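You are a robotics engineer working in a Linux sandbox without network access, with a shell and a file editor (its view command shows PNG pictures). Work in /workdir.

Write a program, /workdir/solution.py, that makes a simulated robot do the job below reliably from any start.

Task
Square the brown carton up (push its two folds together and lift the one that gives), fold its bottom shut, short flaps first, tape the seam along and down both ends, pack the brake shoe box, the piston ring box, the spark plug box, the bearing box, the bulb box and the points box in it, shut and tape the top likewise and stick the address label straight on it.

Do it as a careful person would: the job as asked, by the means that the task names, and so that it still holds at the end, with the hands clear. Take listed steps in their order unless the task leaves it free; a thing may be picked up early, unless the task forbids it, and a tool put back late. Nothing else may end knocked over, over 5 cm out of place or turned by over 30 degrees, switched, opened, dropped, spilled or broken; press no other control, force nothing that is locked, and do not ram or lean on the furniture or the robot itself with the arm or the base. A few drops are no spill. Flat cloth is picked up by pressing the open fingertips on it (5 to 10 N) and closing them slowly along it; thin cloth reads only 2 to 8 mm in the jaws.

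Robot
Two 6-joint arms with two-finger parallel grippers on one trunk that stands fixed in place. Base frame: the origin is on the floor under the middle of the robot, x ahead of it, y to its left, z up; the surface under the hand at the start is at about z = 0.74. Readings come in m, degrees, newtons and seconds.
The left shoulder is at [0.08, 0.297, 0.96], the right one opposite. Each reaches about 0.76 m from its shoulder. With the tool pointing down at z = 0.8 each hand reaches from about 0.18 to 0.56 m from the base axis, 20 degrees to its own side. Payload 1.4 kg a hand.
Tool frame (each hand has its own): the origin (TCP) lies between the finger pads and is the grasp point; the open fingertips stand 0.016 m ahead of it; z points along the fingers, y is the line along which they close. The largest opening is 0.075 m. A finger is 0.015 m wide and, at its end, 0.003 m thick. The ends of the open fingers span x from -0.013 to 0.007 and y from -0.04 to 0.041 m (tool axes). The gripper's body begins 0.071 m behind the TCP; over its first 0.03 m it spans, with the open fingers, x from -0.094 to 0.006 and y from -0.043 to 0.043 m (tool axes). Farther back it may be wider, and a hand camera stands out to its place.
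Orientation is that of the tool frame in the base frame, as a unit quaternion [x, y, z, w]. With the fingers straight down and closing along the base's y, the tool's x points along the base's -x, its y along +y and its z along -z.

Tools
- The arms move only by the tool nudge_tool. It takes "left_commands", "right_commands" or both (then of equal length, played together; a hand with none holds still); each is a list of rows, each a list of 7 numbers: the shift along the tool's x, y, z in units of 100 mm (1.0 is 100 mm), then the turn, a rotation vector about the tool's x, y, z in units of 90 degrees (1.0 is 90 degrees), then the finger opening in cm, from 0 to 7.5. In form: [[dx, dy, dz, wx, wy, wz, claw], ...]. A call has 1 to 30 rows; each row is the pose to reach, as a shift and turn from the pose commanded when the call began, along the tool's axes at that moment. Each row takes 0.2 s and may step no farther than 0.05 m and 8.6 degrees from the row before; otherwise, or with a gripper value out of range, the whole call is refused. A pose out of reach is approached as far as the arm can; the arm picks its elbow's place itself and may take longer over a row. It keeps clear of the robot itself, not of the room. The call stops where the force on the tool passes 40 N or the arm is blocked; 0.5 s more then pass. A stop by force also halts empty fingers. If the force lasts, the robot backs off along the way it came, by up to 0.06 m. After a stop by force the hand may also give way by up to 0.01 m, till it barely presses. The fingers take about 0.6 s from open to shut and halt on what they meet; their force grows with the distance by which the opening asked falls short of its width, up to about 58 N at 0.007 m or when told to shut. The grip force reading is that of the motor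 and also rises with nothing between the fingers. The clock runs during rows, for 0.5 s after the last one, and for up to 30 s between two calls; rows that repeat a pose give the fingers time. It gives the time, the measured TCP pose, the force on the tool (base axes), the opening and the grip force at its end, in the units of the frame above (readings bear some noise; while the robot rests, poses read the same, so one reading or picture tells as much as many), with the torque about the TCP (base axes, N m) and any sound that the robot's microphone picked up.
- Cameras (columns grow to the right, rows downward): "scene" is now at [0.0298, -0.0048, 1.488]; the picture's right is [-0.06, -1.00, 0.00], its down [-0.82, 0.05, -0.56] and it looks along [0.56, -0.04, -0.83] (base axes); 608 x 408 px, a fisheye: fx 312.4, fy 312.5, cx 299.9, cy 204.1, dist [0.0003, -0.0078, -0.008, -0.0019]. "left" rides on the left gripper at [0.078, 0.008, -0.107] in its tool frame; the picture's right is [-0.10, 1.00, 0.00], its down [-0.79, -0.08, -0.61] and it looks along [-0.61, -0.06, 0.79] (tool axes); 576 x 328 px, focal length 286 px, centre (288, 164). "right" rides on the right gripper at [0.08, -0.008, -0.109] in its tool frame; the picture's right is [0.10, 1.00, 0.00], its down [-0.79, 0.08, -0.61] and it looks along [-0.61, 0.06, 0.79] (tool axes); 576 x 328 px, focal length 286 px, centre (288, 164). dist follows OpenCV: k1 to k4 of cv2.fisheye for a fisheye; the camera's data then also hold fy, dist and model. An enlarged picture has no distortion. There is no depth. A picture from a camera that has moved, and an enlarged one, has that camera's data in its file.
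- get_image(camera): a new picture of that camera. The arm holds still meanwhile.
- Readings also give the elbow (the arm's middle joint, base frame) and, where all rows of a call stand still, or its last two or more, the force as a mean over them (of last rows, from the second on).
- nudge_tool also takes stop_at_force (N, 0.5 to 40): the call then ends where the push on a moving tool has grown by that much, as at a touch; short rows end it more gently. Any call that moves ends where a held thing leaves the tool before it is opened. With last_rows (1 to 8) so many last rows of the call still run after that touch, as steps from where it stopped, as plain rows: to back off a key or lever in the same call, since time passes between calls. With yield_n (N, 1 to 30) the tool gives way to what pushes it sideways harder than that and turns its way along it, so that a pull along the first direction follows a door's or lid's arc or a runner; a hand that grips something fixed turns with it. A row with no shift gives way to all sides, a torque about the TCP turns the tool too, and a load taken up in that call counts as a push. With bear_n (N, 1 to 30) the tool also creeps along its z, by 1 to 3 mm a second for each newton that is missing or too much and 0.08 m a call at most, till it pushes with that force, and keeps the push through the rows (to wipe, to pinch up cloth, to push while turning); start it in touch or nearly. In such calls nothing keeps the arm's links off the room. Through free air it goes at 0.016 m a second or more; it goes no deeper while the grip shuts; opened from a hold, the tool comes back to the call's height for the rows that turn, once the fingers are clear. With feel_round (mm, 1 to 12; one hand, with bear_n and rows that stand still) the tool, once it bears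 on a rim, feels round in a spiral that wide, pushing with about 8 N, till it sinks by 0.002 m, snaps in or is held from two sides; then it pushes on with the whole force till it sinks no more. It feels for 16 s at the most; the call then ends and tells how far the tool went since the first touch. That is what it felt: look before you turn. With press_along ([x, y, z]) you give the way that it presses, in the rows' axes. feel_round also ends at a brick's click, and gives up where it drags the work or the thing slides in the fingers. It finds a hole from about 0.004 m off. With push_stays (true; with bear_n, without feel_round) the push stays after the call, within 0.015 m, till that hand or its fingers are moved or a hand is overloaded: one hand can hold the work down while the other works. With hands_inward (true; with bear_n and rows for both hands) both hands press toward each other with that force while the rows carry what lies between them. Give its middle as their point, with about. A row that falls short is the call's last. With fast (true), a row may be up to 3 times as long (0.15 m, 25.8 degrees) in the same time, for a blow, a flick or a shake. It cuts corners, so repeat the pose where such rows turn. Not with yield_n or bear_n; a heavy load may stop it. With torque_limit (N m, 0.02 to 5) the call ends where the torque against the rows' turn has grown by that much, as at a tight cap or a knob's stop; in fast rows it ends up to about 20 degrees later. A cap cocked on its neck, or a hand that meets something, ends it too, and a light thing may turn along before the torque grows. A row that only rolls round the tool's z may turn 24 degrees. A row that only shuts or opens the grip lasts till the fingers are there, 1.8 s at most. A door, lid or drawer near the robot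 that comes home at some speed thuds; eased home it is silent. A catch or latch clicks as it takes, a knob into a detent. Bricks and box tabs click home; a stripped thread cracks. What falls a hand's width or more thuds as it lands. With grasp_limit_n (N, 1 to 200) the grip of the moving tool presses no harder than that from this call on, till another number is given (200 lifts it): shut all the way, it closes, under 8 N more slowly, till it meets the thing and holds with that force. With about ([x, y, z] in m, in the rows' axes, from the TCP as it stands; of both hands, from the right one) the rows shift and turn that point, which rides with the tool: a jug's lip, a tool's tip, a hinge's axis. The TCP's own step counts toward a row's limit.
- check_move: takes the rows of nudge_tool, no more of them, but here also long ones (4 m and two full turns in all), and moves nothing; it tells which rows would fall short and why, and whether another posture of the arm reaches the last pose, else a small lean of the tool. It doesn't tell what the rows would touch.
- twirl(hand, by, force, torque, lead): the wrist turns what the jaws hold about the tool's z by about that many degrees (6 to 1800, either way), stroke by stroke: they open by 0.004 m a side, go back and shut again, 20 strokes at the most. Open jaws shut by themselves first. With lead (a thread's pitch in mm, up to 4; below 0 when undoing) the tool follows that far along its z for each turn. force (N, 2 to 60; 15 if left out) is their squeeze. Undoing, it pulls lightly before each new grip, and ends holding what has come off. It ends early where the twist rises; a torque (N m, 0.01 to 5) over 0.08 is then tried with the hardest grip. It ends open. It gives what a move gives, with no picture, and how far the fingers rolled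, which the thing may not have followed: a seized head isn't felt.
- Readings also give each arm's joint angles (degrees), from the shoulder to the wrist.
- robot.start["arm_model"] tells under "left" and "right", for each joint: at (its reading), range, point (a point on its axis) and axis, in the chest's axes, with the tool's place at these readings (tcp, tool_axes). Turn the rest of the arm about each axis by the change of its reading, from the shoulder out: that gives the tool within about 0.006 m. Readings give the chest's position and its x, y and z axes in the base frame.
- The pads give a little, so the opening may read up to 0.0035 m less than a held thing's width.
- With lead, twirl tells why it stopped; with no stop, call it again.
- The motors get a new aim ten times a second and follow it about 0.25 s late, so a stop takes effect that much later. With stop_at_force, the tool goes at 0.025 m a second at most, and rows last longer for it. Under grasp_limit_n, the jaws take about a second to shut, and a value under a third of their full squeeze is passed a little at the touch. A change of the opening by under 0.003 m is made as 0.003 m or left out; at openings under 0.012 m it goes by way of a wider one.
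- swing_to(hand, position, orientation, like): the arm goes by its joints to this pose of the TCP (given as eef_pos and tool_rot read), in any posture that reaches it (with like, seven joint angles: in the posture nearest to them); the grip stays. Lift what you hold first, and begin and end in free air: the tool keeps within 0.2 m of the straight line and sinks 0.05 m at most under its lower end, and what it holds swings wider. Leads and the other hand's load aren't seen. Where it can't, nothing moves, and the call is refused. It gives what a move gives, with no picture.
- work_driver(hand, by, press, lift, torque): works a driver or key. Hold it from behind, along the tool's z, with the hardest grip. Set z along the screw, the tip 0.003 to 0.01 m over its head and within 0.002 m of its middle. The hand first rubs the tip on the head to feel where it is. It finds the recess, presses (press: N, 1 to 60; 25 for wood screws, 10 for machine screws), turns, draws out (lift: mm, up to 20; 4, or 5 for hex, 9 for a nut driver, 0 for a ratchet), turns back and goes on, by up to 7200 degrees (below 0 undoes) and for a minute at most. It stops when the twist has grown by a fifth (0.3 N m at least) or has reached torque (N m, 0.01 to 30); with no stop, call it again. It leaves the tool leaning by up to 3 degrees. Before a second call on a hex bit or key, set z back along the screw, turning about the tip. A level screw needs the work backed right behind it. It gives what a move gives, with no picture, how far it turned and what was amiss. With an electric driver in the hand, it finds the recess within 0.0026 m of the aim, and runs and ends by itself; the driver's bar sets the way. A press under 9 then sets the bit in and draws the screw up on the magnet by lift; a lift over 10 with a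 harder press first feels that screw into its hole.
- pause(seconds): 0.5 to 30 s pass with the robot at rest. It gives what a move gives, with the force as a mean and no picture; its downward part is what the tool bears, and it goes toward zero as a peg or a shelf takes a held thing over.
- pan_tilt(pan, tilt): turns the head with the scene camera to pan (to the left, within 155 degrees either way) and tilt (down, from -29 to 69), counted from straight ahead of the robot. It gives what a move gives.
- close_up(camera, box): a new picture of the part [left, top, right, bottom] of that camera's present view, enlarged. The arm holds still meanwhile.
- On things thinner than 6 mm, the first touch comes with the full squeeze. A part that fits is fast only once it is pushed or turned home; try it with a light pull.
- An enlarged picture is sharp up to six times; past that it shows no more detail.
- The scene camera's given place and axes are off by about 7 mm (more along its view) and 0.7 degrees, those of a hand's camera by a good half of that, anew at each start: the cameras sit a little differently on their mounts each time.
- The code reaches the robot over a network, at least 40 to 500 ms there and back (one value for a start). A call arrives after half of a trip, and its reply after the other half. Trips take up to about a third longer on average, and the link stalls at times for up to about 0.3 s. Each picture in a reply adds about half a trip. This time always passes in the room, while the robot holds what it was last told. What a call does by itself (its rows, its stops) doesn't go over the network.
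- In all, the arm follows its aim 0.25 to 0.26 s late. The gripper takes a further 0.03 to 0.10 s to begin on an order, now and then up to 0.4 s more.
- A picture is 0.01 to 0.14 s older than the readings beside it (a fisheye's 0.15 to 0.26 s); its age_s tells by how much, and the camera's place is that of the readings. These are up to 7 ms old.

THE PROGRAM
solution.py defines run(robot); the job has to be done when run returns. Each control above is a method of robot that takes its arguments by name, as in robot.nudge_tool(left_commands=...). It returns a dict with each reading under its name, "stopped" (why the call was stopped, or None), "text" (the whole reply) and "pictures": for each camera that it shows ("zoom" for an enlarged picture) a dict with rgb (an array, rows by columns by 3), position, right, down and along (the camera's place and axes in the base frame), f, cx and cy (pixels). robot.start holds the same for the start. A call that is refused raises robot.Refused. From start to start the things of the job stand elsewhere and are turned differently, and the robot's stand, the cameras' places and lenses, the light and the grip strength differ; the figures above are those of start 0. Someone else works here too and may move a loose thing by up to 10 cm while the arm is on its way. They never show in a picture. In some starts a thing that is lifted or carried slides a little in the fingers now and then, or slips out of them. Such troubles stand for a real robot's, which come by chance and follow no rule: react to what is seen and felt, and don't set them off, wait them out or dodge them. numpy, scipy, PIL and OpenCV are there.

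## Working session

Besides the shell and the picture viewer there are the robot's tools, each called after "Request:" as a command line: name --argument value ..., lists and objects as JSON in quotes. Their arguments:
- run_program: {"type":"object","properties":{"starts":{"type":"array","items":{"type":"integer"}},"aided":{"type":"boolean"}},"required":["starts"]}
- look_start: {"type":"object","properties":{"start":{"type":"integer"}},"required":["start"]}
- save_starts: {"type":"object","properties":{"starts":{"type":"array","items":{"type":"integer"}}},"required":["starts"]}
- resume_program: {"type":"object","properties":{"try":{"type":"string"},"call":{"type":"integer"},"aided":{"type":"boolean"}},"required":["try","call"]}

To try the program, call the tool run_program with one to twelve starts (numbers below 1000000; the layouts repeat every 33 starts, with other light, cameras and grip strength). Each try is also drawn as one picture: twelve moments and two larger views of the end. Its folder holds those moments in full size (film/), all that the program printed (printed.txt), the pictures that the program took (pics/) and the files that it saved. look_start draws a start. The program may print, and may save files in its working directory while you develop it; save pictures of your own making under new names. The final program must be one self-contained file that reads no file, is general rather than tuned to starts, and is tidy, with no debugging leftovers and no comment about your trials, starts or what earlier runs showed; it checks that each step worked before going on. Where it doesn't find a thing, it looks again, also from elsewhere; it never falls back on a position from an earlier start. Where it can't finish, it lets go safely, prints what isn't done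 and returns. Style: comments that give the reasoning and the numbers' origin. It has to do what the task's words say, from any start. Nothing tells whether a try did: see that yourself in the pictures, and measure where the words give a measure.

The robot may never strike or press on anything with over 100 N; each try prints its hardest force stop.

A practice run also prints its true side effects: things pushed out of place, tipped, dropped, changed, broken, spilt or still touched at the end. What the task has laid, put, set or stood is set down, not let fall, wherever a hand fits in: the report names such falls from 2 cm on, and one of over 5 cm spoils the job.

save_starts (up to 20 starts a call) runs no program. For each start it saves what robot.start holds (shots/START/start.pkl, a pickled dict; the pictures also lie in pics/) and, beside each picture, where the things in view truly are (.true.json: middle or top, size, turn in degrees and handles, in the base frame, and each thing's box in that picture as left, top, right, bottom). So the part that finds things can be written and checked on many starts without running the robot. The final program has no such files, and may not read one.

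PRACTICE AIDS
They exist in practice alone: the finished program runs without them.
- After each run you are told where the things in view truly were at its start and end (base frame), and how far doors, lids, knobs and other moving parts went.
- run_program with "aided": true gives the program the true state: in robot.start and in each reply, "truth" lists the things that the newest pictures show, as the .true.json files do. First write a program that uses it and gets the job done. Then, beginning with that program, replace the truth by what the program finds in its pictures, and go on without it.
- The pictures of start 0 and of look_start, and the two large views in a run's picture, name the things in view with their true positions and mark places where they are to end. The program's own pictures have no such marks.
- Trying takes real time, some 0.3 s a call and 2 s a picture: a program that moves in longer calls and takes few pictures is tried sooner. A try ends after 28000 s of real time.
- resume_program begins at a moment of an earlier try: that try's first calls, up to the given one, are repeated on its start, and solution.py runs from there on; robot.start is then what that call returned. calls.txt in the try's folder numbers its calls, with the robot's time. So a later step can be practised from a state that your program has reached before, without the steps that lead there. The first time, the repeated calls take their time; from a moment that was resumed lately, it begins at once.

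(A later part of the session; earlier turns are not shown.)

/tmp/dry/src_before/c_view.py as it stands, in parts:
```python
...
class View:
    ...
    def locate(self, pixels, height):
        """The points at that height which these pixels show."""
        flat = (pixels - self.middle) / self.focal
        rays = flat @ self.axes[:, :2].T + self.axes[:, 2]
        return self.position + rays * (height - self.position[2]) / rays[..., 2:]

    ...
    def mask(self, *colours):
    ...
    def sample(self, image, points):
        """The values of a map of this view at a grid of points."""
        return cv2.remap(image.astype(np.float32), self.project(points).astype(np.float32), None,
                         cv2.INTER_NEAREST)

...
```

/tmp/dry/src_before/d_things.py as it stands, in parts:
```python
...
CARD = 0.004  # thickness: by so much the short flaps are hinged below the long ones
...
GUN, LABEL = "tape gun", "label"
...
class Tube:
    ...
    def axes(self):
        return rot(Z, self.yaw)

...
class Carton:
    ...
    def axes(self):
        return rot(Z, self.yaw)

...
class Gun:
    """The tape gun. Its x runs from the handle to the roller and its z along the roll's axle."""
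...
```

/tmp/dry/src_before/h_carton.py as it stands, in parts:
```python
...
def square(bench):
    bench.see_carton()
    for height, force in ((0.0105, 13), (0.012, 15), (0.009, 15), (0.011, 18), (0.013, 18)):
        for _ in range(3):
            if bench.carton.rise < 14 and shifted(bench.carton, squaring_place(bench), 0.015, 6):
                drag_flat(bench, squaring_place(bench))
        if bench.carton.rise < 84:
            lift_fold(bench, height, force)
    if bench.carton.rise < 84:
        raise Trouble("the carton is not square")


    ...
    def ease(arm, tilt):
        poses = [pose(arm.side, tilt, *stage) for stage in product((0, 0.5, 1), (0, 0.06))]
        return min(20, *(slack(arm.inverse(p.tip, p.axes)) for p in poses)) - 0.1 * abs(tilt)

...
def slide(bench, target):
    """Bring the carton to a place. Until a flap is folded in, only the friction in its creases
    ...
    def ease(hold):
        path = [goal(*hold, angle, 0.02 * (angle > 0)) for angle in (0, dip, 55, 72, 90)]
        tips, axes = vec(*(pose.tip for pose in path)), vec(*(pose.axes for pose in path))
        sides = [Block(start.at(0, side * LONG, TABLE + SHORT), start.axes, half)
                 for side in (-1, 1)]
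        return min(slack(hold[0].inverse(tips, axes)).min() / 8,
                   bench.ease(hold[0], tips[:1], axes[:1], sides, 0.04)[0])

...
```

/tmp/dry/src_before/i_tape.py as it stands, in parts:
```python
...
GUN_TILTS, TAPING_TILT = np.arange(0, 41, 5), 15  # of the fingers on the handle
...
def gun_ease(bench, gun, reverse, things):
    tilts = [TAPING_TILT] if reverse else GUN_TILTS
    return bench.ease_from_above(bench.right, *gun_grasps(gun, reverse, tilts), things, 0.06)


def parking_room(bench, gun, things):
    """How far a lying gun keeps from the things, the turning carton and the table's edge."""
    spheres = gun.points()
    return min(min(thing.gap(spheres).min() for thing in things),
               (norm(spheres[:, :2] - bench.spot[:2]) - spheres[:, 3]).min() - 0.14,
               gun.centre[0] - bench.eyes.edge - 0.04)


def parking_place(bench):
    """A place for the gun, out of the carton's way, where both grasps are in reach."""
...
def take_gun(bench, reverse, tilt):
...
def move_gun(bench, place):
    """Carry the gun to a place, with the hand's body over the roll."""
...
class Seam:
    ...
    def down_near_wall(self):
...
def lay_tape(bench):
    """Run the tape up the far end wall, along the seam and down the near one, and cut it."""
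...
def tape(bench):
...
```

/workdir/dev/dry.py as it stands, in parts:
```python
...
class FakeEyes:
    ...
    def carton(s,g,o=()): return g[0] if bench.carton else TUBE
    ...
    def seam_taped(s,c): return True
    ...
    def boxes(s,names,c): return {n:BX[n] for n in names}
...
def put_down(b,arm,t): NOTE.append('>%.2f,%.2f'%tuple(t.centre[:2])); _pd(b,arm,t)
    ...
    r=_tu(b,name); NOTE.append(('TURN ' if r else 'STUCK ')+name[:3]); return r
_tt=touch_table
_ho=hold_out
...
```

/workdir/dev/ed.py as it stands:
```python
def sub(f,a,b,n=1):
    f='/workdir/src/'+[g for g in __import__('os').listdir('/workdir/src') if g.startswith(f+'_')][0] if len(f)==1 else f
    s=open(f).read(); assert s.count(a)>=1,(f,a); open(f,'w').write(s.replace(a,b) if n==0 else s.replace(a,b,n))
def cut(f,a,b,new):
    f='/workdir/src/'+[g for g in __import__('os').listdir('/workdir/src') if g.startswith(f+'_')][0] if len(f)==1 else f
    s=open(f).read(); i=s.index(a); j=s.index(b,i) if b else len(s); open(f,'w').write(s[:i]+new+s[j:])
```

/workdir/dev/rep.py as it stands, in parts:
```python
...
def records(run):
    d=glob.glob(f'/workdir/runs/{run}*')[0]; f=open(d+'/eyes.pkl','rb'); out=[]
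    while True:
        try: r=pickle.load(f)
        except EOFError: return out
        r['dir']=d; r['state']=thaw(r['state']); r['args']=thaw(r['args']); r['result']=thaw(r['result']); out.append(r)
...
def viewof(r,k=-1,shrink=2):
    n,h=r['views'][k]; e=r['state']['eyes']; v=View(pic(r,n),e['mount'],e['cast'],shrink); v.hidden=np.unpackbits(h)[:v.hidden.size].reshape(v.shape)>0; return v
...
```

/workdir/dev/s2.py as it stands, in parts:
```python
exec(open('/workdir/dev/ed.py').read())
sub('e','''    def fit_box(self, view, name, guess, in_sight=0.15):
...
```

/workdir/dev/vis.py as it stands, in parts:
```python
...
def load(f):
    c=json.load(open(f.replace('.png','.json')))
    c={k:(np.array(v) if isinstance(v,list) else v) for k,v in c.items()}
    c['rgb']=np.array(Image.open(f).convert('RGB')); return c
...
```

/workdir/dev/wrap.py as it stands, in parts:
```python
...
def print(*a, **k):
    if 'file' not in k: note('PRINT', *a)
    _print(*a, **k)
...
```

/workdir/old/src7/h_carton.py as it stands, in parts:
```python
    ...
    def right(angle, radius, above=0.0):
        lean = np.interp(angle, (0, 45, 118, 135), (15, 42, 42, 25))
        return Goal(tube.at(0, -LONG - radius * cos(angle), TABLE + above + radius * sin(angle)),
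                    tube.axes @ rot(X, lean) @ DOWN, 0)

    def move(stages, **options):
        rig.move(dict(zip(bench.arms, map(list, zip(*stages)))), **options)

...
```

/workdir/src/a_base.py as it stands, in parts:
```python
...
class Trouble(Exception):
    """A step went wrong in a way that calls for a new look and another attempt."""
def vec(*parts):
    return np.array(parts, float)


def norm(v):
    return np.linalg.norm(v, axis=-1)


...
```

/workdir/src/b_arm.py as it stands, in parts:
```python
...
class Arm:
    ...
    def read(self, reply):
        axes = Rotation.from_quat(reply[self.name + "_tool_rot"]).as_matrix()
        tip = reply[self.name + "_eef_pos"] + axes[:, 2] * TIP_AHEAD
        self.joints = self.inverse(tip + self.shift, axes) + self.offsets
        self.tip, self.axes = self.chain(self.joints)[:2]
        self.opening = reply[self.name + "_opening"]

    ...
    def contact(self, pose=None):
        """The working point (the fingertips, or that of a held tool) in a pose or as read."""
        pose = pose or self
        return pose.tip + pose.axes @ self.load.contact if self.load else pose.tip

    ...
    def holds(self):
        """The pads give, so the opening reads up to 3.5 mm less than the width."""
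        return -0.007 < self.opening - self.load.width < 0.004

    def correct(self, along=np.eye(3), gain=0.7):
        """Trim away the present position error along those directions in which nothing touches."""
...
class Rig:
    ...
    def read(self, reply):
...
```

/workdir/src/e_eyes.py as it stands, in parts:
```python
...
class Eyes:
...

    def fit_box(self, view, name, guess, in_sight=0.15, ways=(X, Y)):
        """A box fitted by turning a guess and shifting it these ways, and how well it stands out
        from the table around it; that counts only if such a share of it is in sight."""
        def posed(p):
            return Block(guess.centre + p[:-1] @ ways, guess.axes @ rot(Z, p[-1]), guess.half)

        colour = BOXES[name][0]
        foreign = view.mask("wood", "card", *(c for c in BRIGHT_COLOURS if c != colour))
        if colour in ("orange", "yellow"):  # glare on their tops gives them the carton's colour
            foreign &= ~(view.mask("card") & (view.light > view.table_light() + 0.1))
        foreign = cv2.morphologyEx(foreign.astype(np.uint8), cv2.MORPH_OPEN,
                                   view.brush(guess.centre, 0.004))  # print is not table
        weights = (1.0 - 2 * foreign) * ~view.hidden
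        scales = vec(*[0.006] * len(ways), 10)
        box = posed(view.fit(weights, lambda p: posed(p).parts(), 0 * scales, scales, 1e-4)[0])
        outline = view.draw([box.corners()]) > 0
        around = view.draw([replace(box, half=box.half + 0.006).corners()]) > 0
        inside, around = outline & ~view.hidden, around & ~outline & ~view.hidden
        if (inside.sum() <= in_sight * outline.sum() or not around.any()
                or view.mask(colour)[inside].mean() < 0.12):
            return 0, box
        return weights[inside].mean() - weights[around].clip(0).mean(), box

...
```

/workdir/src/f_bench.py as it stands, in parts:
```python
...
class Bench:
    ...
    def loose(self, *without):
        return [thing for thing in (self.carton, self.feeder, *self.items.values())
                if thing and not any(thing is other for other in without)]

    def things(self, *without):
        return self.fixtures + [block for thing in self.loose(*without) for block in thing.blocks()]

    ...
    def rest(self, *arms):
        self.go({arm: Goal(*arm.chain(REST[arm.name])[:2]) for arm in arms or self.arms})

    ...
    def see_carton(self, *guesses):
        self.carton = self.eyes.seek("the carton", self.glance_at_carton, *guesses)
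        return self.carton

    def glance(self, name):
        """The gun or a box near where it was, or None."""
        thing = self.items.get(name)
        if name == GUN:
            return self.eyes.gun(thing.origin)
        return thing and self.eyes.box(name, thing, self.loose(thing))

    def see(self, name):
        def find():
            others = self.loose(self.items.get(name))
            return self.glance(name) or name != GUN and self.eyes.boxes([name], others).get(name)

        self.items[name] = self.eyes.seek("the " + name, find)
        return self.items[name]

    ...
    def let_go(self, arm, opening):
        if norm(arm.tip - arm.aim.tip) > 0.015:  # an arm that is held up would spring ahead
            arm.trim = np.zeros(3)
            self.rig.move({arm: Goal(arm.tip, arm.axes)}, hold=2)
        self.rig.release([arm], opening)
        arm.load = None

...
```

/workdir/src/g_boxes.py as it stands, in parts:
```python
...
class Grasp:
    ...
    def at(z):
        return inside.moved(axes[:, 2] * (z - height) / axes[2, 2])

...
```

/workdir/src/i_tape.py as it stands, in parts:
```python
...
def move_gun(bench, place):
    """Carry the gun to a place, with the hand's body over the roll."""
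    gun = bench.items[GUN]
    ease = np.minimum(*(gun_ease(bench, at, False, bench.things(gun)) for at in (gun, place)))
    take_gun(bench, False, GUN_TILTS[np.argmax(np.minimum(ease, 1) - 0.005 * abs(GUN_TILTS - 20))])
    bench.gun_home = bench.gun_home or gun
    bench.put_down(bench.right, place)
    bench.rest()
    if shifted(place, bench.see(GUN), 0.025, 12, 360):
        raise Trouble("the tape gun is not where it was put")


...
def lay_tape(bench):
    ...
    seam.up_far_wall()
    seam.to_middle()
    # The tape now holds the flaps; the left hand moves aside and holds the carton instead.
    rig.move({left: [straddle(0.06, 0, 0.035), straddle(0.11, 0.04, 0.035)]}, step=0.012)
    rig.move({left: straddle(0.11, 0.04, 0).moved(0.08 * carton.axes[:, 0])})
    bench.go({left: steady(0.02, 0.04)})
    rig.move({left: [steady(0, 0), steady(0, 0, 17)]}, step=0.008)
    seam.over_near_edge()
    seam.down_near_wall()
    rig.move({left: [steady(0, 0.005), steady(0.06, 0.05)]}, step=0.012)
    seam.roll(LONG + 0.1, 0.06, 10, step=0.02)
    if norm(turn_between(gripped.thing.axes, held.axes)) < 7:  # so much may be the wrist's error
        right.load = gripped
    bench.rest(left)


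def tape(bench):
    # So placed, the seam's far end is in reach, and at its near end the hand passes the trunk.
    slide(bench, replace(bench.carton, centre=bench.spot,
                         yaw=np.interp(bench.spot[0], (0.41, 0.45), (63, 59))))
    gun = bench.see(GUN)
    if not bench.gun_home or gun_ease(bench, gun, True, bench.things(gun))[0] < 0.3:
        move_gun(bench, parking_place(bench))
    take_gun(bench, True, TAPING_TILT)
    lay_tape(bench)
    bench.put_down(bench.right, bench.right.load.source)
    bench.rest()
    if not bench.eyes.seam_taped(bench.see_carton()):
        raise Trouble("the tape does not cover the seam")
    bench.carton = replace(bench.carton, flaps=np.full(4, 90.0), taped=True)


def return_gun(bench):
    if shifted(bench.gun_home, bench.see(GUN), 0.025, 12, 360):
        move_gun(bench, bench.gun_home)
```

View /workdir/v/m.png

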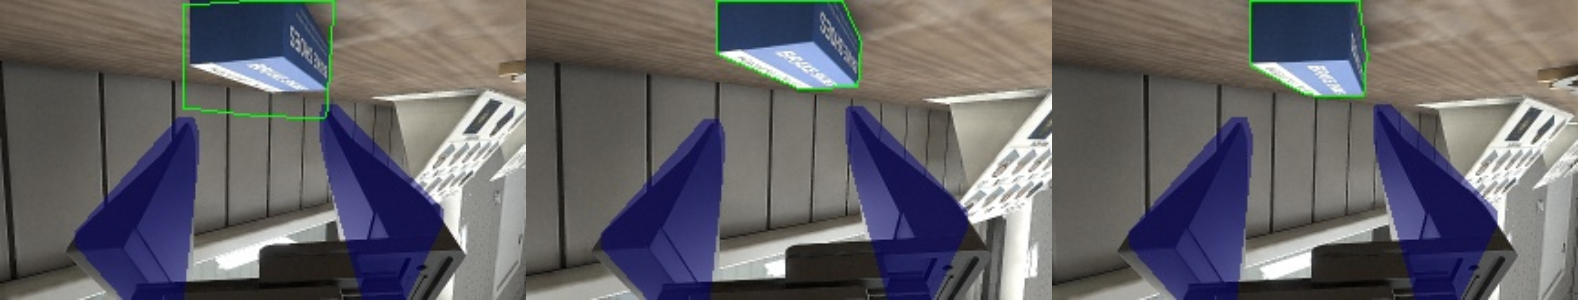

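```bash
cd /workdir && grep -la "===== 6 " runs/*/log.txt | wc -l; for f in $(grep -la "held thing\|slipped" runs/*/log.txt); do awk -v f=${f#runs/} '/=====/{s=$4} /PRINT.*(held thing|slipped)/{h=($0~/right/)?"R":"L"; o=o" step"s":"h"@"$1} /PRINT (Done|Stopped)/{e=$4" "$5" "$6" "$7" "$8" "$9} END{if(o)print f,o,e}' $f; done | sed 's,/log.txt,,'
```

```text
109
082_start1  step9:L@582 step9:L@586 Stopped: the carton is not to
083_start12  step1:L@141 step1:L@145 
086_start35  step9:L@865 Stopped: the piston ring box can't
086_start40  step6:R@384 Stopped: the tape gun is not
086_start45  step13:R@1226 Stopped: the label is not to
093_start35  step9:L@762 step12:R@940 Stopped: the tape has not been
093_start38  step6:R@339 Stopped: the tape does not take
093_start40  step6:R@326 Stopped: the hand does not get
099_start35  step9:L@731 Stopped: the carton is not to
099_start37  step4:R@323 Stopped: the carton is not to
099_start47  step1:L@97 step1:L@110 step1:L@183 Stopped: stopped in row 15 (right
102_start47  step4:R@318 Stopped: stopped in row 15 (left
106_start39  step14:R@741 Done.     
106_start47  step6:R@337 Done.     
112_start33  step9:L@644 Stopped: the label has stayed on
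112_start52  step6:R@271 Stopped: the bulb box can't be
117_start47  step6:R@313 Stopped: stopped in row 3 (right
121_start47  step12:R@673 Done.     
121_start48  step1:L@146 Done.     
125_start65  step9:L@584 Done.     
125_start66  step6:R@327 Done.     
131_start90  step9:L@578 Done.     
131_start95  step1:L@103 step1:L@155 step13:R@938 Stopped: the label is not to
131_start97  step1:L@87 Done.     
135_start101  step6:R@385 Stopped: the tape gun is not
135_start103  step9:L@626 Done.     
135_start119  step6:R@457 Done.     
```

```bash
cd /workdir && for x in 086_start40:384 093_start35:940 093_start38:339 093_start40:326 106_start39:741 106_start47:337 112_start52:271 117_start47:313 121_start47:673 125_start66:327 135_start119:457; do r=${x%:*}; n=${x#*:}; echo "$x $(dev/m $r $((n-14)) $((n-1)) | grep '^[0-9]* gun\|> ' | tail -2 | cut -c1-60 | tr '\n' ' ') || $(dev/m $r $((n-1)) $n | grep '^[0-9]* r ' | tail -1| cut -c1-26) || $(dev/m $r $n $((n+45)) | grep '^[0-9]* gun' | head -1 | cut -c1-60)"; done | sed 's/(array(//g'; cd dev; cat > s_.py <<'E'
exec(open('rep.py').read())
R=records('135_start101')
r=[r for r in R if r['name']=='carton'][-1]; v=viewof(r); cv2.imwrite('/workdir/v/m.png',cv2.resize(v.picture['rgb'][...,::-1],(500,500)))
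m=v.mask('red','orange'); P=v.locate(np.argwhere(m)[:,::-1],Gun.HEIGHT); print(P.min(0),P.max(0))
E
python s_.py
```

```text
086_start40:384 375 gun [.413 -.29 .769] y-53 err [-1. -5. 0.] -0 382 > lay_tape  ||  || 391 gun [.81 -.039 .769] y-66 err [-16. 46. -51.] 179 tilt 5
093_start35:940 932 gun None 934 gun [.41 -.295 .769] y-53 err [2. -4. 0.] 1  || 940 r [.464 -.445 .854] e[ || 948 gun [.395 -0.3 .769] y-56 err [1. -4. 0.] 1
093_start38:339 331 gun [.374 -.287 .769] y-62 err [1. -1. 0.] -0 337 > lay_tape  ||  || 347 gun [0.4 -.262 .769] y-60 err [1. 0. 0.] 0
093_start40:326  ||  || 333 gun [.772 -.223 .769] y128 err [179. -90. -293.] -22 til
106_start39:741 734 > take_gun False 736 gun [.316 -.292 .769] y-93 err [-4. -3. 0.] 0  || 741 r [.263 -.436 .843] e[ || 747 gun [.305 -.286 .769] y-96 err [-3. -2. 0.] 0
106_start47:337 330 > take_gun True 332 gun [.323 -.251 .769] y-70 err [-2. -2. 0.] 0  || 337 r [.332 -.413 .846] e[ || 344 gun [.332 -.253 .769] y-73 err [-1. -4. 0.] -0
112_start52:271 264 > take_gun False 266 gun [.405 -.31 .769] y2 err [-1. -5. 0.] 1  || 271 r [.561 -.356 .84] e[0 || 279 gun [.398 -.31 .769] y5 err [-2. -5. 0.] 1
117_start47:313  || 312 r [.277 -.235 .813] e[ || 321 gun [.33 -.276 .769] y0 err [-0. -0. 0.] 0
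121_start47:673 665 gun None 667 gun [.33 -.245 .769] y-64 err [-2. -1. 0.] -0  || 673 r [.352 -.405 .856] e[ || 688 gun [.318 -.247 .769] y-68 err [-2. -2. 0.] 0
125_start66:327 320 > take_gun True 322 gun [.322 -.316 .769] y-76 err [-3. -6. 0.] 1  || 327 r [.309 -.473 .858] e[ || 335 gun [.302 -.307 .769] y-78 err [-3. -1. 0.] 0
135_start119:457  ||  || 465 gun [.306, -.227, .769]), -85)
[ 0.383 -0.278  0.769] [1.056 0.429 0.769]
```

View /workdir/v/m.png

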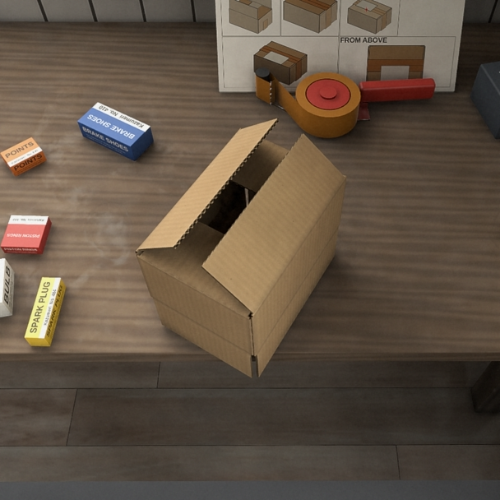

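```bash
cd /workdir && grep -n "taped" src/*.py | cut -c1-150; grep -n "^BOXES" -A8 src/*.py | cut -c1-120; grep -n "^COLOURS" -A12 src/c_view.py
```

```text
src/d_things.py:30:    taped: bool = False  # its far end is shut
src/d_things.py:45:                       rise=self.rise if self.taped else np.clip(p[3], 0, 150))
src/d_things.py:49:        ends = (-WALL / 2 - FLAP, WALL / 2 + (CARD if self.taped else FLAP))
src/d_things.py:67:    taped: bool = False  # its upper end is shut for good
src/d_things.py:87:                       flaps=self.flaps if self.taped else np.clip(p[4:], -60, 90))
src/e_eyes.py:18:    table, card is brighter by 0.4 or more in the logarithm, and a taped seam is orange."""
src/e_eyes.py:25:    return isinstance(carton, Carton) and carton.taped == shut
src/e_eyes.py:178:            if guesses[0].taped:  # it may bear the label
src/e_eyes.py:226:    def seam_taped(self, carton):
src/h_carton.py:347:    """Lift the carton, once its bottom is taped, between the fingertips of both hands, turn it a
src/h_carton.py:396:        tumble(bench, Tube(bench.spot + 0.02 * X, 0, 90, taped=True))
src/i_tape.py:264:    if not bench.eyes.seam_taped(bench.see_carton()):
src/i_tape.py:266:    bench.carton = replace(bench.carton, flaps=np.full(4, 90.0), taped=True)
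src/d_things.py:11:BOXES = {  # colour; length, width and height
src/d_things.py-12-    "brake shoe box": ("blue", vec(0.11, 0.052, 0.036)),
src/d_things.py-13-    "bulb box": ("grey", vec(0.07, 0.04, 0.038)),
src/d_things.py-14-    "spark plug box": ("yellow", vec(0.09, 0.026, 0.026)),
src/d_things.py-15-    "points box": ("orange", vec(0.055, 0.038, 0.024)),
src/d_things.py-16-    "bearing box": ("green", vec(0.054, 0.054, 0.022)),
src/d_things.py-17-    "piston ring box": ("red", vec(0.056, 0.056, 0.018)),
src/d_things.py-18-}
src/d_things.py-19-GUN, LABEL = "tape gun", "label"
6:COLOURS = {
7-    "card": ((0.12, 0.28), (0.28, 0.46)),
8-    "wood": ((0.1, 0.27), (0.1, 0.28)),
9-    "grey": ((-0.12, 0.1), (-0.11, 0.17)),
10-    "blue": ((-3, -0.03), (-3, -0.14)),
11-    "green": ((-3, -0.14), (0.04, 3)),
12-    "red": ((0.36, 4), (-0.3, 0.25)),
13-    "orange": ((0.28, 1.2), (0.27, 4)),
14-    "yellow": ((-0.1, 0.28), (0.48, 4)),
15-}
16-
17-
18-class View:
```

```bash
cd /workdir/dev && python - <<'E'
exec(open('/workdir/dev/ed.py').read())
sub('f','''        if norm(arm.tip - arm.aim.tip) > 0.015:  # an arm that is held up would spring ahead
''','''        # An arm that is held up, or a wrist that is bent, would spring ahead.
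        if max(norm(arm.tip - arm.aim.tip), norm(arm.contact() - arm.contact(arm.aim))) > 0.015:
''')
sub('b','''        """The pads give, so the opening reads up to 3.5 mm less than the width."""
        return -0.007 < self.opening - self.load.width < 0.004''','''        """The pads give, so the opening reads up to 3.5 mm less than the width; with the thing
        askew between them, it reads up to a tenth more."""
        return self.load.width - 0.007 < self.opening < 1.1 * self.load.width + 0.004''')
sub('f','''            for _ in range(3):
                rig.move({arm: there}, step=0.008, hold=1)
                if arm.correct() < 0.002:
                    break
''','''            for corrections_left in (2, 1, 0):
                rig.move({arm: there}, step=0.008, hold=1)
                if not corrections_left or arm.correct() < 0.002:
                    break
''')
cut('e','''    def seam_taped(self, carton):''','''    def fit_box''','''    def seam_taped(self, carton):
        """Whether the seam is redder than the card beside it, all along. Even where it shines, the
        tape has 0.05 more in log(R/G); only where the red is cut off is there no telling."""
        view = self.view(carton.at(0, 0, 0), 0.4)
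        line = carton.at(0, 0, CARD) + np.linspace(-0.09, 0.09, 10)[:, None] * carton.axes[:, 1]

        def strip(image, across=(0.002, 0.007, 0.012)):
            return np.median([view.sample(image, line[None] + side * x * carton.axes[:, 0])
                              for side, x in product((-1, 1), across)], 0)

        redder = strip(view.chroma[..., 0]) - strip(view.chroma[..., 0], (0.045, 0.05, 0.055))
        return ((redder > 0.025) | (strip(view.glare) > 0)).all()

''')
cut('i','''def tape(bench):''','''def return_gun''','''def tape(bench):
    gun = bench.see(GUN)
    # So placed, the seam's far end is in reach, and at its near end the hand passes the trunk.
    slide(bench, replace(bench.carton, centre=bench.spot,
                         yaw=np.interp(bench.spot[0], (0.41, 0.45), (63, 59))))
    if (not bench.gun_home or parking_room(bench, gun, bench.fixtures) < -0.02
            or gun_ease(bench, gun, True, bench.things(gun))[0] < 0.3):
        move_gun(bench, parking_place(bench))
    if not bench.carton.taped:  # or else the gun was lost only on its way back
        take_gun(bench, True, TAPING_TILT)
        lay_tape(bench)
        bench.put_down(bench.right, bench.right.load.source)
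        bench.rest()
    if not bench.eyes.seam_taped(bench.see_carton(replace(bench.carton, taped=False))):
        raise Trouble("the tape does not cover the seam")
    bench.carton = replace(bench.carton, flaps=np.full(4, 90.0), taped=True)


''')
sub('i','''    seam.down_near_wall()
''','''    seam.down_near_wall()
    bench.carton.taped = True
''')
sub('i','''    take_gun(bench, False, GUN_TILTS[''','''    if ease.max() < -1.5:
        raise Trouble("the hand can't get at the tape gun")
    take_gun(bench, False, GUN_TILTS[''')
sub('f','''            others = self.loose(self.items.get(name))
            return self.glance(name) or name != GUN and self.eyes.boxes([name], others).get(name)
''','''            if name == GUN:  # fallen from the hand, it lies somewhere round the carton
                return self.glance(name) or self.eyes.gun(self.spot + vec(0.12, -0.05, Gun.HEIGHT))
            others = self.loose(self.items.get(name))
            return self.glance(name) or self.eyes.boxes([name], others).get(name)
''')
E
sed -n '/^def slide(/,/^def /p' ../src/h_carton.py; sed 's/^_tt=touch_table/_mg=move_gun\ndef move_gun(b,p):\n    g=b.items[GUN]; NOTE.append("G%.1f\/%.3f"%(np.minimum(*(gun_ease(b,at,False,b.things(g)) for at in (g,p))).max(),parking_room(b,p,b.fixtures))); _mg(b,p)\n&/' dry.py > s_.py; (Q=1 python s_.py $(seq 0 16) > /tmp/dry/c0.txt 2>&1 & Q=1 python s_.py $(seq 17 32) > /tmp/dry/c1.txt 2>&1; wait)
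```

```text
def slide(bench, target):
    """Bring the carton to a place. Until a flap is folded in, only the friction in its creases
    keeps it square, and any push shears it; folding the flaps puts right up to 9 degrees."""
    for within in np.linspace(0.014, 0.028, 8):
        carton = bench.see_carton()
        limp = isinstance(carton, Carton) and carton.inverted and carton.flaps[1::2].max() < 40
        if not (shifted(carton, target, max(within, 0.016), 5) or limp and abs(carton.skew) > 6):
            return
        turn = wrap(target.yaw - carton.yaw, 180)
        (carry_by_flaps if limp else slide_stroke)(bench, replace(target, yaw=carton.yaw + turn))
    raise Trouble("the carton does not go to its place")


def middle(carton):
```

```bash
cd /workdir/dev && cat /tmp/dry/c?.txt | grep -c "== start"; cat /tmp/dry/c?.txt | grep "TROUBLE\|Error\|again" | cut -c1-200 | head; cat /tmp/dry/c?.txt | grep "taping" | grep -o "G[-0-9.]*/[-0-9.]*" | tr '\n' ' '; echo; cat /tmp/dry/c?.txt | grep "gun back" | grep -o "G[-0-9.]*" | tr '\n' ' '; python mk.py +1 135_start119:6 135_start128:1; grep -a "PRINT" ../runs/135_start128/log.txt | tail -3; python tp.py 135_start128 0 | cut -c1-700
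```

```text
33
G1.3/0.057 G1.3/0.042 G1.3/0.050 G1.3/0.043 G1.3/0.051 G1.3/0.042 G1.3/0.050 G1.3/0.050 G1.3/0.046 G1.3/0.074 G1.3/0.049 G1.3/0.042 G1.3/0.042 G1.3/0.050 G1.3/0.054 G1.3/0.053 G1.3/0.042 G1.3/0.049 G1.3/0.062 G1.3/0.057 G1.3/0.062 G1.3/0.049 G1.3/0.046 G1.3/0.043 G1.3/0.046 G1.3/0.049 G1.3/0.062 G1.3/0.042 G1.3/0.043 G1.3/0.062 G1.3/0.050 G1.3/0.049 G1.3/0.042 
G1.3 G1.3 G1.3 G1.3 G1.3 G1.3 G1.3 G1.3 G1.3 G1.3 G1.3 G1.3 G1.3 G1.3 G1.3 G1.3 G1.3 G1.3 G1.3 G1.3 G1.3 G1.3 G1.3 G1.3 G1.3 G1.3 G1.3 G1.3 G1.3 G1.3 G1.3 G1.3 G1.3 135_start119 resume at call 345
135_start128 resume at call 73
476  921.2 PRINT the tape has not been laid in one piece; trying again
867 1701.2 PRINT a long flap has not given way; trying again
1097 2188.7 PRINT Done.
0 n413 step6 y65 sk-4 heldT [12 22 0] L -152,-20 -123,-38 -123,-38 -123,-19 -123,-12 -123,-9 -123,-5 -123,1 -120,5 -118,9 -130,14 -128,-48 -128,-46 -132,-38 -119,-37R -119,-37 -118,-27 -118,-14R -119,-5 -126,-1 -128,30 -126,26 -98,16R -99,16 -102,25 -100,12 -94,11 -72,11R -46,11R -23,10R -0,10R L 18,9R 35,9R 54,8R 71,7 88,6x-5 66,5x4R 80,5 85,6 90,6 95,6 104,6 109,6 130,-19x-11 143,-14x9 139,-22 136,-23 112,-13x-12 105,-32SR 107,91x-13S
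```

```bash
cd /workdir/dev && sed -i 's/parking_room(bench, gun, bench.fixtures) < -0.02/parking_room(bench, gun, bench.fixtures) < 0/' ../src/i_tape.py; awk 'length>100 {print FILENAME": "FNR}' ../src/*.py; python mk.py 99
```

```text
(no output)
```

Request:
run_program --starts '[111,119,128,95,103]'

```text
start 111: the program ran to its end; ended at 4586 s after 2456 calls; force stops 0; side effects: none; picture: runs/136_start111/film.png
truly, at the start (base frame, m): brake shoe box middle [0.701, 0.342, 0.758], turned -92.0 degrees; brown carton inside top [0.457, 0.102, 0.818], turned -110.0 degrees; piston ring box middle [0.329, 0.297, 0.749], turned 8.0 degrees; spark plug box middle [0.437, 0.347, 0.753], turned -145.0 degrees; bearing box middle [0.548, 0.272, 0.751], turned -22.0 degrees; bulb box middle [0.441, 0.262, 0.759], turned -177.0 degrees; points box middle [0.664, 0.02, 0.752], turned -126.0 degrees; address label middle [0.586, -0.444, 0.815], turned -97.0 degrees; brown carton back bottom flap middle [0.365, -0.024, 0.751], turned to 0.0 degrees (shut 90.0, open 0.0); brown carton left bottom flap middle [0.431, 0.149, 0.748], turned to 0.0 degrees (shut 90.0, open 0.0); brown carton front bottom flap middle [0.416, 0.117, 0.742], turned to 0.0 degrees (shut 90.0, open 0.0); brown carton back wall middle [0.448, -0.054, 0.751], turned to 178.0 degrees (shut 90.0, open 0.0); brown carton left wall middle [0.511, 0.12, 0.748], turned to 2.0 degrees (shut 90.0, open 0.0); brown carton back top flap middle [0.532, -0.085, 0.751], turned to 0.0 degrees (shut 90.0, open 0.0); brown carton left top flap middle [0.591, 0.09, 0.748], turned to 0.0 degrees (shut 90.0, open 0.0); brown carton front top flap middle [0.583, 0.056, 0.742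], turned to 0.0 degrees (shut 90.0, open 0.0)
truly, at the end (base frame, m): brown carton middle [0.436, -0.059, 0.794], turned -162.0 degrees; brake shoe box middle [0.701, 0.342, 0.758], turned -92.0 degrees; brown carton inside top [0.412, 0.013, 0.749], turned -162.0 degrees; piston ring box middle [0.356, 0.49, 0.749], turned 99.0 degrees; spark plug box middle [0.39, 0.497, 0.769], turned -149.0 degrees; bearing box middle [0.573, 0.399, 0.751], turned 14.0 degrees; bulb box middle [0.476, 0.455, 0.759], turned -166.0 degrees; points box middle [0.358, 0.371, 0.752], turned -52.0 degrees; address label middle [0.586, -0.444, 0.815], turned -97.0 degrees; brown carton front top flap middle [0.435, -0.058, 0.883], turned to 0.8 degrees (shut 90.0, open 0.0); red tape gun middle [0.414, -0.339, 0.769], turned -66.0 degrees; brown carton right top flap middle [0.303, -0.021, 0.878], turned to 1.5 degrees (shut 90.0, open 0.0); brown carton back top flap middle [0.382, 0.086, 0.881], turned to 0.5 degrees (shut 90.0, open 0.0); label feeder middle [0.612, -0.448, 0.777], turned -97.0 degrees; brown carton left top flap middle [0.515, 0.049, 0.878], turned to -0.1 degrees (shut 90.0, open 0.0)
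truly, parts that move: brown carton back bottom flap turns from 90 (shut) to 0 (open) degrees: 0 at the start, -2.7 to 90.4 on the way, 89.1 at the end; brown carton left bottom flap turns from 90 (shut) to 0 (open) degrees: 0 at the start, 0 to 156.7 on the way, 89.7 at the end; brown carton front bottom flap turns from 90 (shut) to 0 (open) degrees: 0 at the start, -0.6 to 90.5 on the way, 89.1 at the end; brown carton back wall turns from 90 (shut) to 0 (open) degrees: 178 at the start, 45 to 178 on the way, 92.1 at the end; brown carton left wall turns from 90 (shut) to 0 (open) degrees: 2 at the start, 2 to 135 on the way, 87.9 at the end; brown carton back top flap turns from 90 (shut) to 0 (open) degrees: 0 at the start, 0 to 1.1 on the way, 0.5 at the end; brown carton left top flap turns from 90 (shut) to 0 (open) degrees: 0 at the start, -0.1 to 0 on the way, -0.1 at the end; brown carton front top flap turns from 90 (shut) to 0 (open) degrees: 0 at the start, -0.1 to 1 on the way, 0.8 at the end
arton aside
the spark plug box is not to be seen; trying again
the spark plug box is not to be seen; moving the carton aside
the spark plug box is not to be seen; trying again
the spark plug box is not to be seen; moving the carton aside
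the spark plug box is not to be seen; trying again
the spark plug box is not to be seen; moving the carton aside
the spark plug box is not to be seen; trying again
the spark plug box is not to be seen; moving the carton aside
the spark plug box is not to be seen; trying again
the spark plug box is not to be seen; moving the carton aside
the spark plug box is not to be seen; trying again
the spark plug box is not to be seen; moving the carton aside
the spark plug box is not to be seen; trying again
the spark plug box is not to be seen; moving the carton aside
the spark plug box is not to be seen; trying again
the spark plug box is not to be seen; moving the carton aside
the spark plug box is not to be seen; trying again
the spark plug box is not to be seen; moving the carton aside
the spark plug box is not to be seen; trying again
the spark plug box is not to be seen; moving the carton aside
the spark plug box is not to be seen; trying again
the spark plug box is not to be seen; moving the carton aside
the spark plug box is not to be seen; trying again
the spark plug box is not to be seen; moving the carton aside
the spark plug box is not to be seen; trying again
the spark plug box is not to be seen; moving the carton aside
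the spark plug box is not to be seen; trying again
the spark plug box is not to be seen; moving the carton aside
the spark plug box is not to be seen; trying again
the spark plug box is not to be seen; moving the carton aside
the spark plug box is not to be seen; trying again
the spark plug box is not to be seen; moving the carton aside
the spark plug box is not to be seen; trying again
the spark plug box is not to be seen; moving the carton aside
the spark plug box is not to be seen; trying again
the spark plug box is not to be seen; moving the carton aside
the spark plug box is not to be seen; trying again
the spark plug box is not to be seen; moving the carton aside
the spark plug box is not to be seen; trying again
the spark plug box is not to be seen; moving the carton aside
Stopped: the spark plug box is not to be seen. Not done: packing the boxes, folding the short top flaps, folding the long top flaps, taping the top, sticking on the label, putting the tape gun back
calls 2456 t 4586.1 real 3704

start 119: the program ran to its end; ended at 1746 s after 846 calls; force stops 0; side effects: points box was let fall 3 cm into its place; picture: runs/136_start119/film.png
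truly, at the start (base frame, m): brown carton middle [0.332, -0.004, 0.742], turned -88.0 degrees; brake shoe box middle [0.543, 0.345, 0.758], turned -36.0 degrees; brown carton inside top [0.288, -0.006, 0.818], turned -88.0 degrees; piston ring box middle [0.503, 0.222, 0.749], turned -134.0 degrees; spark plug box middle [0.398, 0.263, 0.753], turned -32.0 degrees; bearing box middle [0.554, 0.105, 0.751], turned 5.0 degrees; bulb box middle [0.372, 0.378, 0.759], turned 149.0 degrees; points box middle [0.252, 0.191, 0.752], turned 12.0 degrees; address label middle [0.625, -0.454, 0.815], turned -52.0 degrees; brown carton back wall middle [0.337, -0.154, 0.751], turned to 178.0 degrees (shut 90.0, open 0.0); brown carton back bottom flap middle [0.248, -0.157, 0.751], turned to 0.0 degrees (shut 90.0, open 0.0); brown carton back top flap middle [0.426, -0.151, 0.751], turned to 0.0 degrees (shut 90.0, open 0.0); brown carton front bottom flap middle [0.243, -0.007, 0.742], turned to 0.0 degrees (shut 90.0, open 0.0); brown carton left wall middle [0.331, 0.031, 0.748], turned to 2.0 degrees (shut 90.0, open 0.0); brown carton left bottom flap middle [0.246, 0.028, 0.748], turned to 0.0 degrees (shut 90.0, open 0.0); brown carton front top flap middle [0.421, -0.001, 0.742], turned to 0.0 degrees (shut 90.0, open 0.0)
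truly, at the end (base frame, m): piston ring box middle [0.407, 0.031, 0.814], turned 177.0 degrees; address label middle [0.462, 0.023, 0.845], turned -3.0 degrees; red tape gun middle [0.397, -0.39, 0.769], turned -3.0 degrees; brown carton right top flap middle [0.428, -0.043, 0.839], turned to 90.0 degrees (shut 90.0, open 0.0); brown carton left top flap middle [0.441, 0.104, 0.838], turned to 91.0 degrees (shut 90.0, open 0.0); steel plate middle [0.493, 0.59, 0.753], turned -60.0 degrees; label feeder middle [0.646, -0.438, 0.777], turned -52.0 degrees; brown carton left wall middle [0.441, 0.142, 0.792], turned to 87.5 degrees (shut 90.0, open 0.0); plate rest middle [0.418, 0.59, 0.746], turned -90.0 degrees; steel plate middle [0.343, 0.59, 0.753], turned -80.0 degrees
truly, parts that move: brown carton back wall turns from 90 (shut) to 0 (open) degrees: 178 at the start, 45 to 178 on the way, 92.5 at the end; brown carton back bottom flap turns from 90 (shut) to 0 (open) degrees: 0 at the start, -3.5 to 90.4 on the way, 90 at the end; brown carton back top flap turns from 90 (shut) to 0 (open) degrees: 0 at the start, 0 to 90.4 on the way, 90.2 at the end; brown carton front bottom flap turns from 90 (shut) to 0 (open) degrees: 0 at the start, -0.9 to 90.4 on the way, 90 at the end; brown carton left wall turns from 90 (shut) to 0 (open) degrees: 2 at the start, 2 to 135 on the way, 87.5 at the end; brown carton left bottom flap turns from 90 (shut) to 0 (open) degrees: 0 at the start, 0 to 153.6 on the way, 89.7 at the end; brown carton front top flap turns from 90 (shut) to 0 (open) degrees: 0 at the start, -0.3 to 90.4 on the way, 90.3 at the end; brown carton left top flap turns from 90 (shut) to 0 (open) degrees: 0 at the start, 0 to 152.4 on the way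, 91 at the end
stopped in row 6 (left hand): the held thing left the tool; the commanded pose is now the measured one; trying again
Done.
calls 846 t 1745.7 real 1490

start 128: the program ran to its end; ended at 1828 s after 902 calls; force stops 0; side effects: none; picture: runs/136_start128/film.png
truly, at the start (base frame, m): brown carton middle [0.407, -0.025, 0.742], turned -91.0 degrees; brake shoe box middle [0.46, 0.313, 0.758], turned -173.0 degrees; brown carton inside top [0.362, -0.025, 0.818], turned -91.0 degrees; piston ring box middle [0.302, 0.195, 0.749], turned 46.0 degrees; spark plug box middle [0.564, 0.112, 0.753], turned 167.0 degrees; bearing box middle [0.406, 0.21, 0.751], turned -102.0 degrees; bulb box middle [0.275, 0.331, 0.759], turned 54.0 degrees; points box middle [0.611, 0.214, 0.752], turned -56.0 degrees; address label middle [0.604, -0.497, 0.815], turned -74.0 degrees; brown carton front bottom flap middle [0.318, -0.024, 0.742], turned to 0.0 degrees (shut 90.0, open 0.0); brown carton left bottom flap middle [0.322, 0.011, 0.748], turned to 0.0 degrees (shut 90.0, open 0.0); brown carton back bottom flap middle [0.317, -0.174, 0.751], turned to 0.0 degrees (shut 90.0, open 0.0); brown carton left wall middle [0.407, 0.01, 0.748], turned to 2.0 degrees (shut 90.0, open 0.0); brown carton back wall middle [0.406, -0.175, 0.751], turned to 178.0 degrees (shut 90.0, open 0.0); brown carton left top flap middle [0.492, 0.009, 0.748], turned to 0.0 degrees (shut 90.0, open 0.0); brown carton front top flap middle [0.496, -0.026, 0.742], turned to 0.0 degrees (shut 90.0, open 0.0)
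truly, at the end (base frame, m): brown carton middle [0.512, 0.021, 0.792], turned -98.0 degrees; piston ring box middle [0.412, 0.033, 0.814], turned -7.0 degrees; address label middle [0.467, 0.02, 0.846], turned -10.0 degrees; red tape gun middle [0.39, -0.37, 0.769], turned -13.0 degrees; brown carton right top flap middle [0.425, -0.041, 0.839], turned to 89.9 degrees (shut 90.0, open 0.0); brown carton right wall middle [0.42, -0.079, 0.792], turned to 90.0 degrees (shut 90.0, open 0.0); label feeder middle [0.629, -0.49, 0.777], turned -74.0 degrees; steel plate middle [0.493, 0.59, 0.753], turned -60.0 degrees; brown carton left wall middle [0.451, 0.143, 0.792], turned to 90.0 degrees (shut 90.0, open 0.0); plate rest middle [0.418, 0.59, 0.746], turned -90.0 degrees; brown carton front top flap middle [0.474, 0.027, 0.843], turned to 90.3 degrees (shut 90.0, open 0.0); steel plate middle [0.343, 0.59, 0.753], turned -80.0 degrees
truly, parts that move: brown carton front bottom flap turns from 90 (shut) to 0 (open) degrees: 0 at the start, -0.7 to 90.4 on the way, 90 at the end; brown carton left bottom flap turns from 90 (shut) to 0 (open) degrees: 0 at the start, 0 to 156.6 on the way, 89.7 at the end; brown carton back bottom flap turns from 90 (shut) to 0 (open) degrees: 0 at the start, -1.8 to 90.4 on the way, 90 at the end; brown carton left wall turns from 90 (shut) to 0 (open) degrees: 2 at the start, 2 to 135 on the way, 90 at the end; brown carton back wall turns from 90 (shut) to 0 (open) degrees: 178 at the start, 45 to 178 on the way, 90 at the end; brown carton left top flap turns from 90 (shut) to 0 (open) degrees: 0 at the start, 0 to 152.3 on the way, 90.5 at the end; brown carton front top flap turns from 90 (shut) to 0 (open) degrees: 0 at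 the start, -0.8 to 90.4 on the way, 90.3 at the end; brown carton back top flap turns from 90 (shut) to 0 (open) degrees: 0 at the start, -0.4 to 90.3 on the way, 90.2 at the end
a long flap has not given way; trying again
Done.
calls 902 t 1827.8 real 1605

start 95: the program ran to its end; ended at 1851 s after 947 calls; force stops 0; side effects: points box was let fall 2 cm into its place; picture: runs/136_start95/film.png
truly, at the start (base frame, m): brown carton middle [0.407, -0.025, 0.742], turned -91.0 degrees; brake shoe box middle [0.46, 0.313, 0.758], turned -173.0 degrees; brown carton inside top [0.362, -0.025, 0.818], turned -91.0 degrees; piston ring box middle [0.302, 0.195, 0.749], turned 46.0 degrees; spark plug box middle [0.564, 0.112, 0.753], turned 167.0 degrees; bearing box middle [0.406, 0.21, 0.751], turned -102.0 degrees; bulb box middle [0.275, 0.33, 0.759], turned 54.0 degrees; points box middle [0.611, 0.213, 0.752], turned -56.0 degrees; address label middle [0.603, -0.498, 0.815], turned -74.0 degrees; brown carton front bottom flap middle [0.318, -0.024, 0.742], turned to 0.0 degrees (shut 90.0, open 0.0); brown carton left bottom flap middle [0.322, 0.011, 0.748], turned to 0.0 degrees (shut 90.0, open 0.0); brown carton back bottom flap middle [0.317, -0.174, 0.751], turned to 0.0 degrees (shut 90.0, open 0.0); brown carton left wall middle [0.407, 0.01, 0.748], turned to 2.0 degrees (shut 90.0, open 0.0); brown carton back wall middle [0.406, -0.175, 0.751], turned to 178.0 degrees (shut 90.0, open 0.0); brown carton left top flap middle [0.492, 0.009, 0.748], turned to 0.0 degrees (shut 90.0, open 0.0); brown carton front top flap middle [0.496, -0.026, 0.742], turned to 0.0 degrees (shut 90.0, open 0.0)
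truly, at the end (base frame, m): brown carton middle [0.515, 0.017, 0.792], turned -100.0 degrees; piston ring box middle [0.416, 0.033, 0.814], turned 169.0 degrees; address label middle [0.472, 0.014, 0.846], turned -13.0 degrees; red tape gun middle [0.393, -0.368, 0.769], turned -12.0 degrees; brown carton right top flap middle [0.426, -0.042, 0.839], turned to 89.9 degrees (shut 90.0, open 0.0); brown carton right wall middle [0.419, -0.08, 0.792], turned to 90.1 degrees (shut 90.0, open 0.0); label feeder middle [0.628, -0.49, 0.777], turned -74.0 degrees; steel plate middle [0.493, 0.59, 0.753], turned -60.0 degrees; brown carton front top flap middle [0.477, 0.023, 0.843], turned to 90.2 degrees (shut 90.0, open 0.0); brown carton left wall middle [0.459, 0.141, 0.792], turned to 90.1 degrees (shut 90.0, open 0.0); plate rest middle [0.418, 0.59, 0.746], turned -90.0 degrees; steel plate middle [0.343, 0.59, 0.753], turned -80.0 degrees
truly, parts that move: brown carton front bottom flap turns from 90 (shut) to 0 (open) degrees: 0 at the start, -1 to 90.4 on the way, 90 at the end; brown carton left bottom flap turns from 90 (shut) to 0 (open) degrees: 0 at the start, 0 to 153.7 on the way, 89.7 at the end; brown carton back bottom flap turns from 90 (shut) to 0 (open) degrees: 0 at the start, -0.8 to 90.4 on the way, 90 at the end; brown carton left wall turns from 90 (shut) to 0 (open) degrees: 2 at the start, 2 to 135 on the way, 90.1 at the end; brown carton back wall turns from 90 (shut) to 0 (open) degrees: 178 at the start, 45 to 178 on the way, 89.9 at the end; brown carton left top flap turns from 90 (shut) to 0 (open) degrees: 0 at the start, 0 to 152.5 on the way, 90.6 at the end; brown carton front top flap turns from 90 (shut) to 0 (open) degrees: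 0 at the start, -0.8 to 90.4 on the way, 90.2 at the end; brown carton back top flap turns from 90 (shut) to 0 (open) degrees: 0 at the start, -0.3 to 90.4 on the way, 90.2 at the end
a long flap has not given way; trying again
Done.
calls 947 t 1850.2 real 1580

start 103: the program ran to its end; ended at 1813 s after 951 calls; force stops 0; side effects: none; picture: runs/136_start103/film.png
truly, at the start (base frame, m): brake shoe box middle [0.725, 0.493, 0.758], turned 98.0 degrees; brown carton inside top [0.483, 0.155, 0.818], turned -90.0 degrees; piston ring box middle [0.717, 0.002, 0.749], turned 22.0 degrees; spark plug box middle [0.578, 0.334, 0.753], turned 83.0 degrees; bearing box middle [0.688, 0.346, 0.751], turned -96.0 degrees; bulb box middle [0.42, 0.503, 0.759], turned -20.0 degrees; points box middle [0.414, 0.425, 0.752], turned 125.0 degrees; address label middle [0.643, -0.325, 0.815], turned -90.0 degrees; brown carton back bottom flap middle [0.439, 0.005, 0.751], turned to 0.0 degrees (shut 90.0, open 0.0); brown carton right bottom flap middle [0.443, -0.03, 0.744], turned to -0.0 degrees (shut 90.0, open 0.0); brown carton front bottom flap middle [0.439, 0.155, 0.742], turned to 0.0 degrees (shut 90.0, open 0.0); brown carton left bottom flap middle [0.443, 0.19, 0.748], turned to 0.0 degrees (shut 90.0, open 0.0); brown carton back wall middle [0.528, 0.005, 0.751], turned to 178.0 degrees (shut 90.0, open 0.0); brown carton left wall middle [0.528, 0.19, 0.748], turned to 2.0 degrees (shut 90.0, open 0.0); brown carton back top flap middle [0.617, 0.005, 0.751], turned to 0.0 degrees (shut 90.0, open 0.0); red tape gun middle [0.562, -0.198, 0.769], turned 5.0 degrees
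truly, at the end (base frame, m): brown carton middle [0.405, 0.091, 0.792], turned 32.0 degrees; piston ring box middle [0.467, 0.006, 0.814], turned 125.0 degrees; address label middle [0.457, 0.002, 0.845], turned -62.0 degrees; red tape gun middle [0.575, -0.2, 0.769], turned 1.0 degrees; label feeder middle [0.669, -0.325, 0.777], turned -90.0 degrees; brown carton back top flap middle [0.472, -0.003, 0.843], turned to 90.2 degrees (shut 90.0, open 0.0); brown carton left top flap middle [0.386, -0.01, 0.839], turned to 90.3 degrees (shut 90.0, open 0.0); brown carton back wall middle [0.492, -0.035, 0.792], turned to 92.6 degrees (shut 90.0, open 0.0); brown carton left wall middle [0.354, -0.031, 0.792], turned to 87.4 degrees (shut 90.0, open 0.0)
truly, parts that move: brown carton back bottom flap turns from 90 (shut) to 0 (open) degrees: 0 at the start, -2.7 to 90.4 on the way, 90 at the end; brown carton right bottom flap turns from 90 (shut) to 0 (open) degrees: -0 at the start, -0 to 151.7 on the way, 89.7 at the end; brown carton front bottom flap turns from 90 (shut) to 0 (open) degrees: 0 at the start, -3.1 to 90.4 on the way, 90 at the end; brown carton left bottom flap turns from 90 (shut) to 0 (open) degrees: 0 at the start, -0.4 to 153.1 on the way, 89.7 at the end; brown carton back wall turns from 90 (shut) to 0 (open) degrees: 178 at the start, 45 to 178 on the way, 92.6 at the end; brown carton left wall turns from 90 (shut) to 0 (open) degrees: 2 at the start, 2 to 135 on the way, 87.4 at the end; brown carton back top flap turns from 90 (shut) to 0 (open) degrees: 0 at the start, 0 to 90.4 on the way, 90.2 at the end; brown carton left top flap turns from 90 (shut) to 0 (open) degrees: 0 at the start, 0 to 152.4 on the way, 90.3 at the end
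Done.
calls 951 t 1813.0 real 1557
```

```bash
cd /workdir && dev/m 136_start111 72 560 | grep "box (\|box None\|PRINT\|=====\|take_box" | sed 's/(array(//' | awk '{k=$0; sub(/^[0-9]* /,"",k)} k!=p{print} {p=k}' | cut -c1-90 | head -60; ls runs/136_start111 | grep "_box" | head -3
```

```text
77 brake shoe box [.695, .34 , .758]), -92)
78 bulb box [.438, .262, .759]), -176)
79 spark plug box [.434, .347, .753]), 35)
80 points box [.658, .019, .752]), 55)
81 bearing box [.545, .272, .751]), -23)
82 piston ring box [.326, .299, .749]), 7)
84 ===== 1 making room real 111
85 piston ring box [.326, .299, .749]), 7)
85 > take_box piston ring box
87 piston ring box [.326, .299, .749]), 7)
107 piston ring box [.394, .399, .749]), -76)
108 piston ring box [.395, .399, .749]), -76)
108 > take_box piston ring box
110 piston ring box [.394, .399, .749]), -76)
129 piston ring box [.39 , .412, .749]), 102)
130 bulb box [.439, .263, .759]), -176)
130 > take_box bulb box
132 bulb box [.438, .262, .759]), -176)
151 bulb box [.474, .455, .759]), 14)
152 spark plug box [.434, .347, .753]), 35)
152 > take_box spark plug box
154 spark plug box [.434, .347, .753]), 35)
173 spark plug box None
189 PRINT the spark plug box is not to be seen; trying again
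195 spark plug box None
211 PRINT the spark plug box is not to be seen; trying again
217 spark plug box None
233 PRINT the spark plug box is not to be seen; trying again
239 spark plug box None
255 PRINT the spark plug box is not to be seen; trying again
261 spark plug box None
277 PRINT the spark plug box is not to be seen; trying again
281 ===== 1 making room real 315
282 bearing box [.544, .271, .751]), -23)
282 > take_box bearing box
284 bearing box [.544, .271, .751]), -23)
305 bearing box [.569, .398, .751]), 103)
306 points box [.658, .02 , .752]), 54)
306 > take_box points box
308 points box [.658, .02 , .752]), 54)
331 points box [.349, .37 , .752]), 118)
331 ===== 2 squaring the carton real 374
367 ===== 3 standing it on its top real 442
387 ===== 4 folding the short bottom flaps real 478
412 ===== 5 folding the long bottom flaps real 509
448 ===== 6 taping the bottom real 577
560 ===== 7 laying the carton down real 826
o1021_box.jpg
o1027_box.jpg
o1033_box.jpg
```

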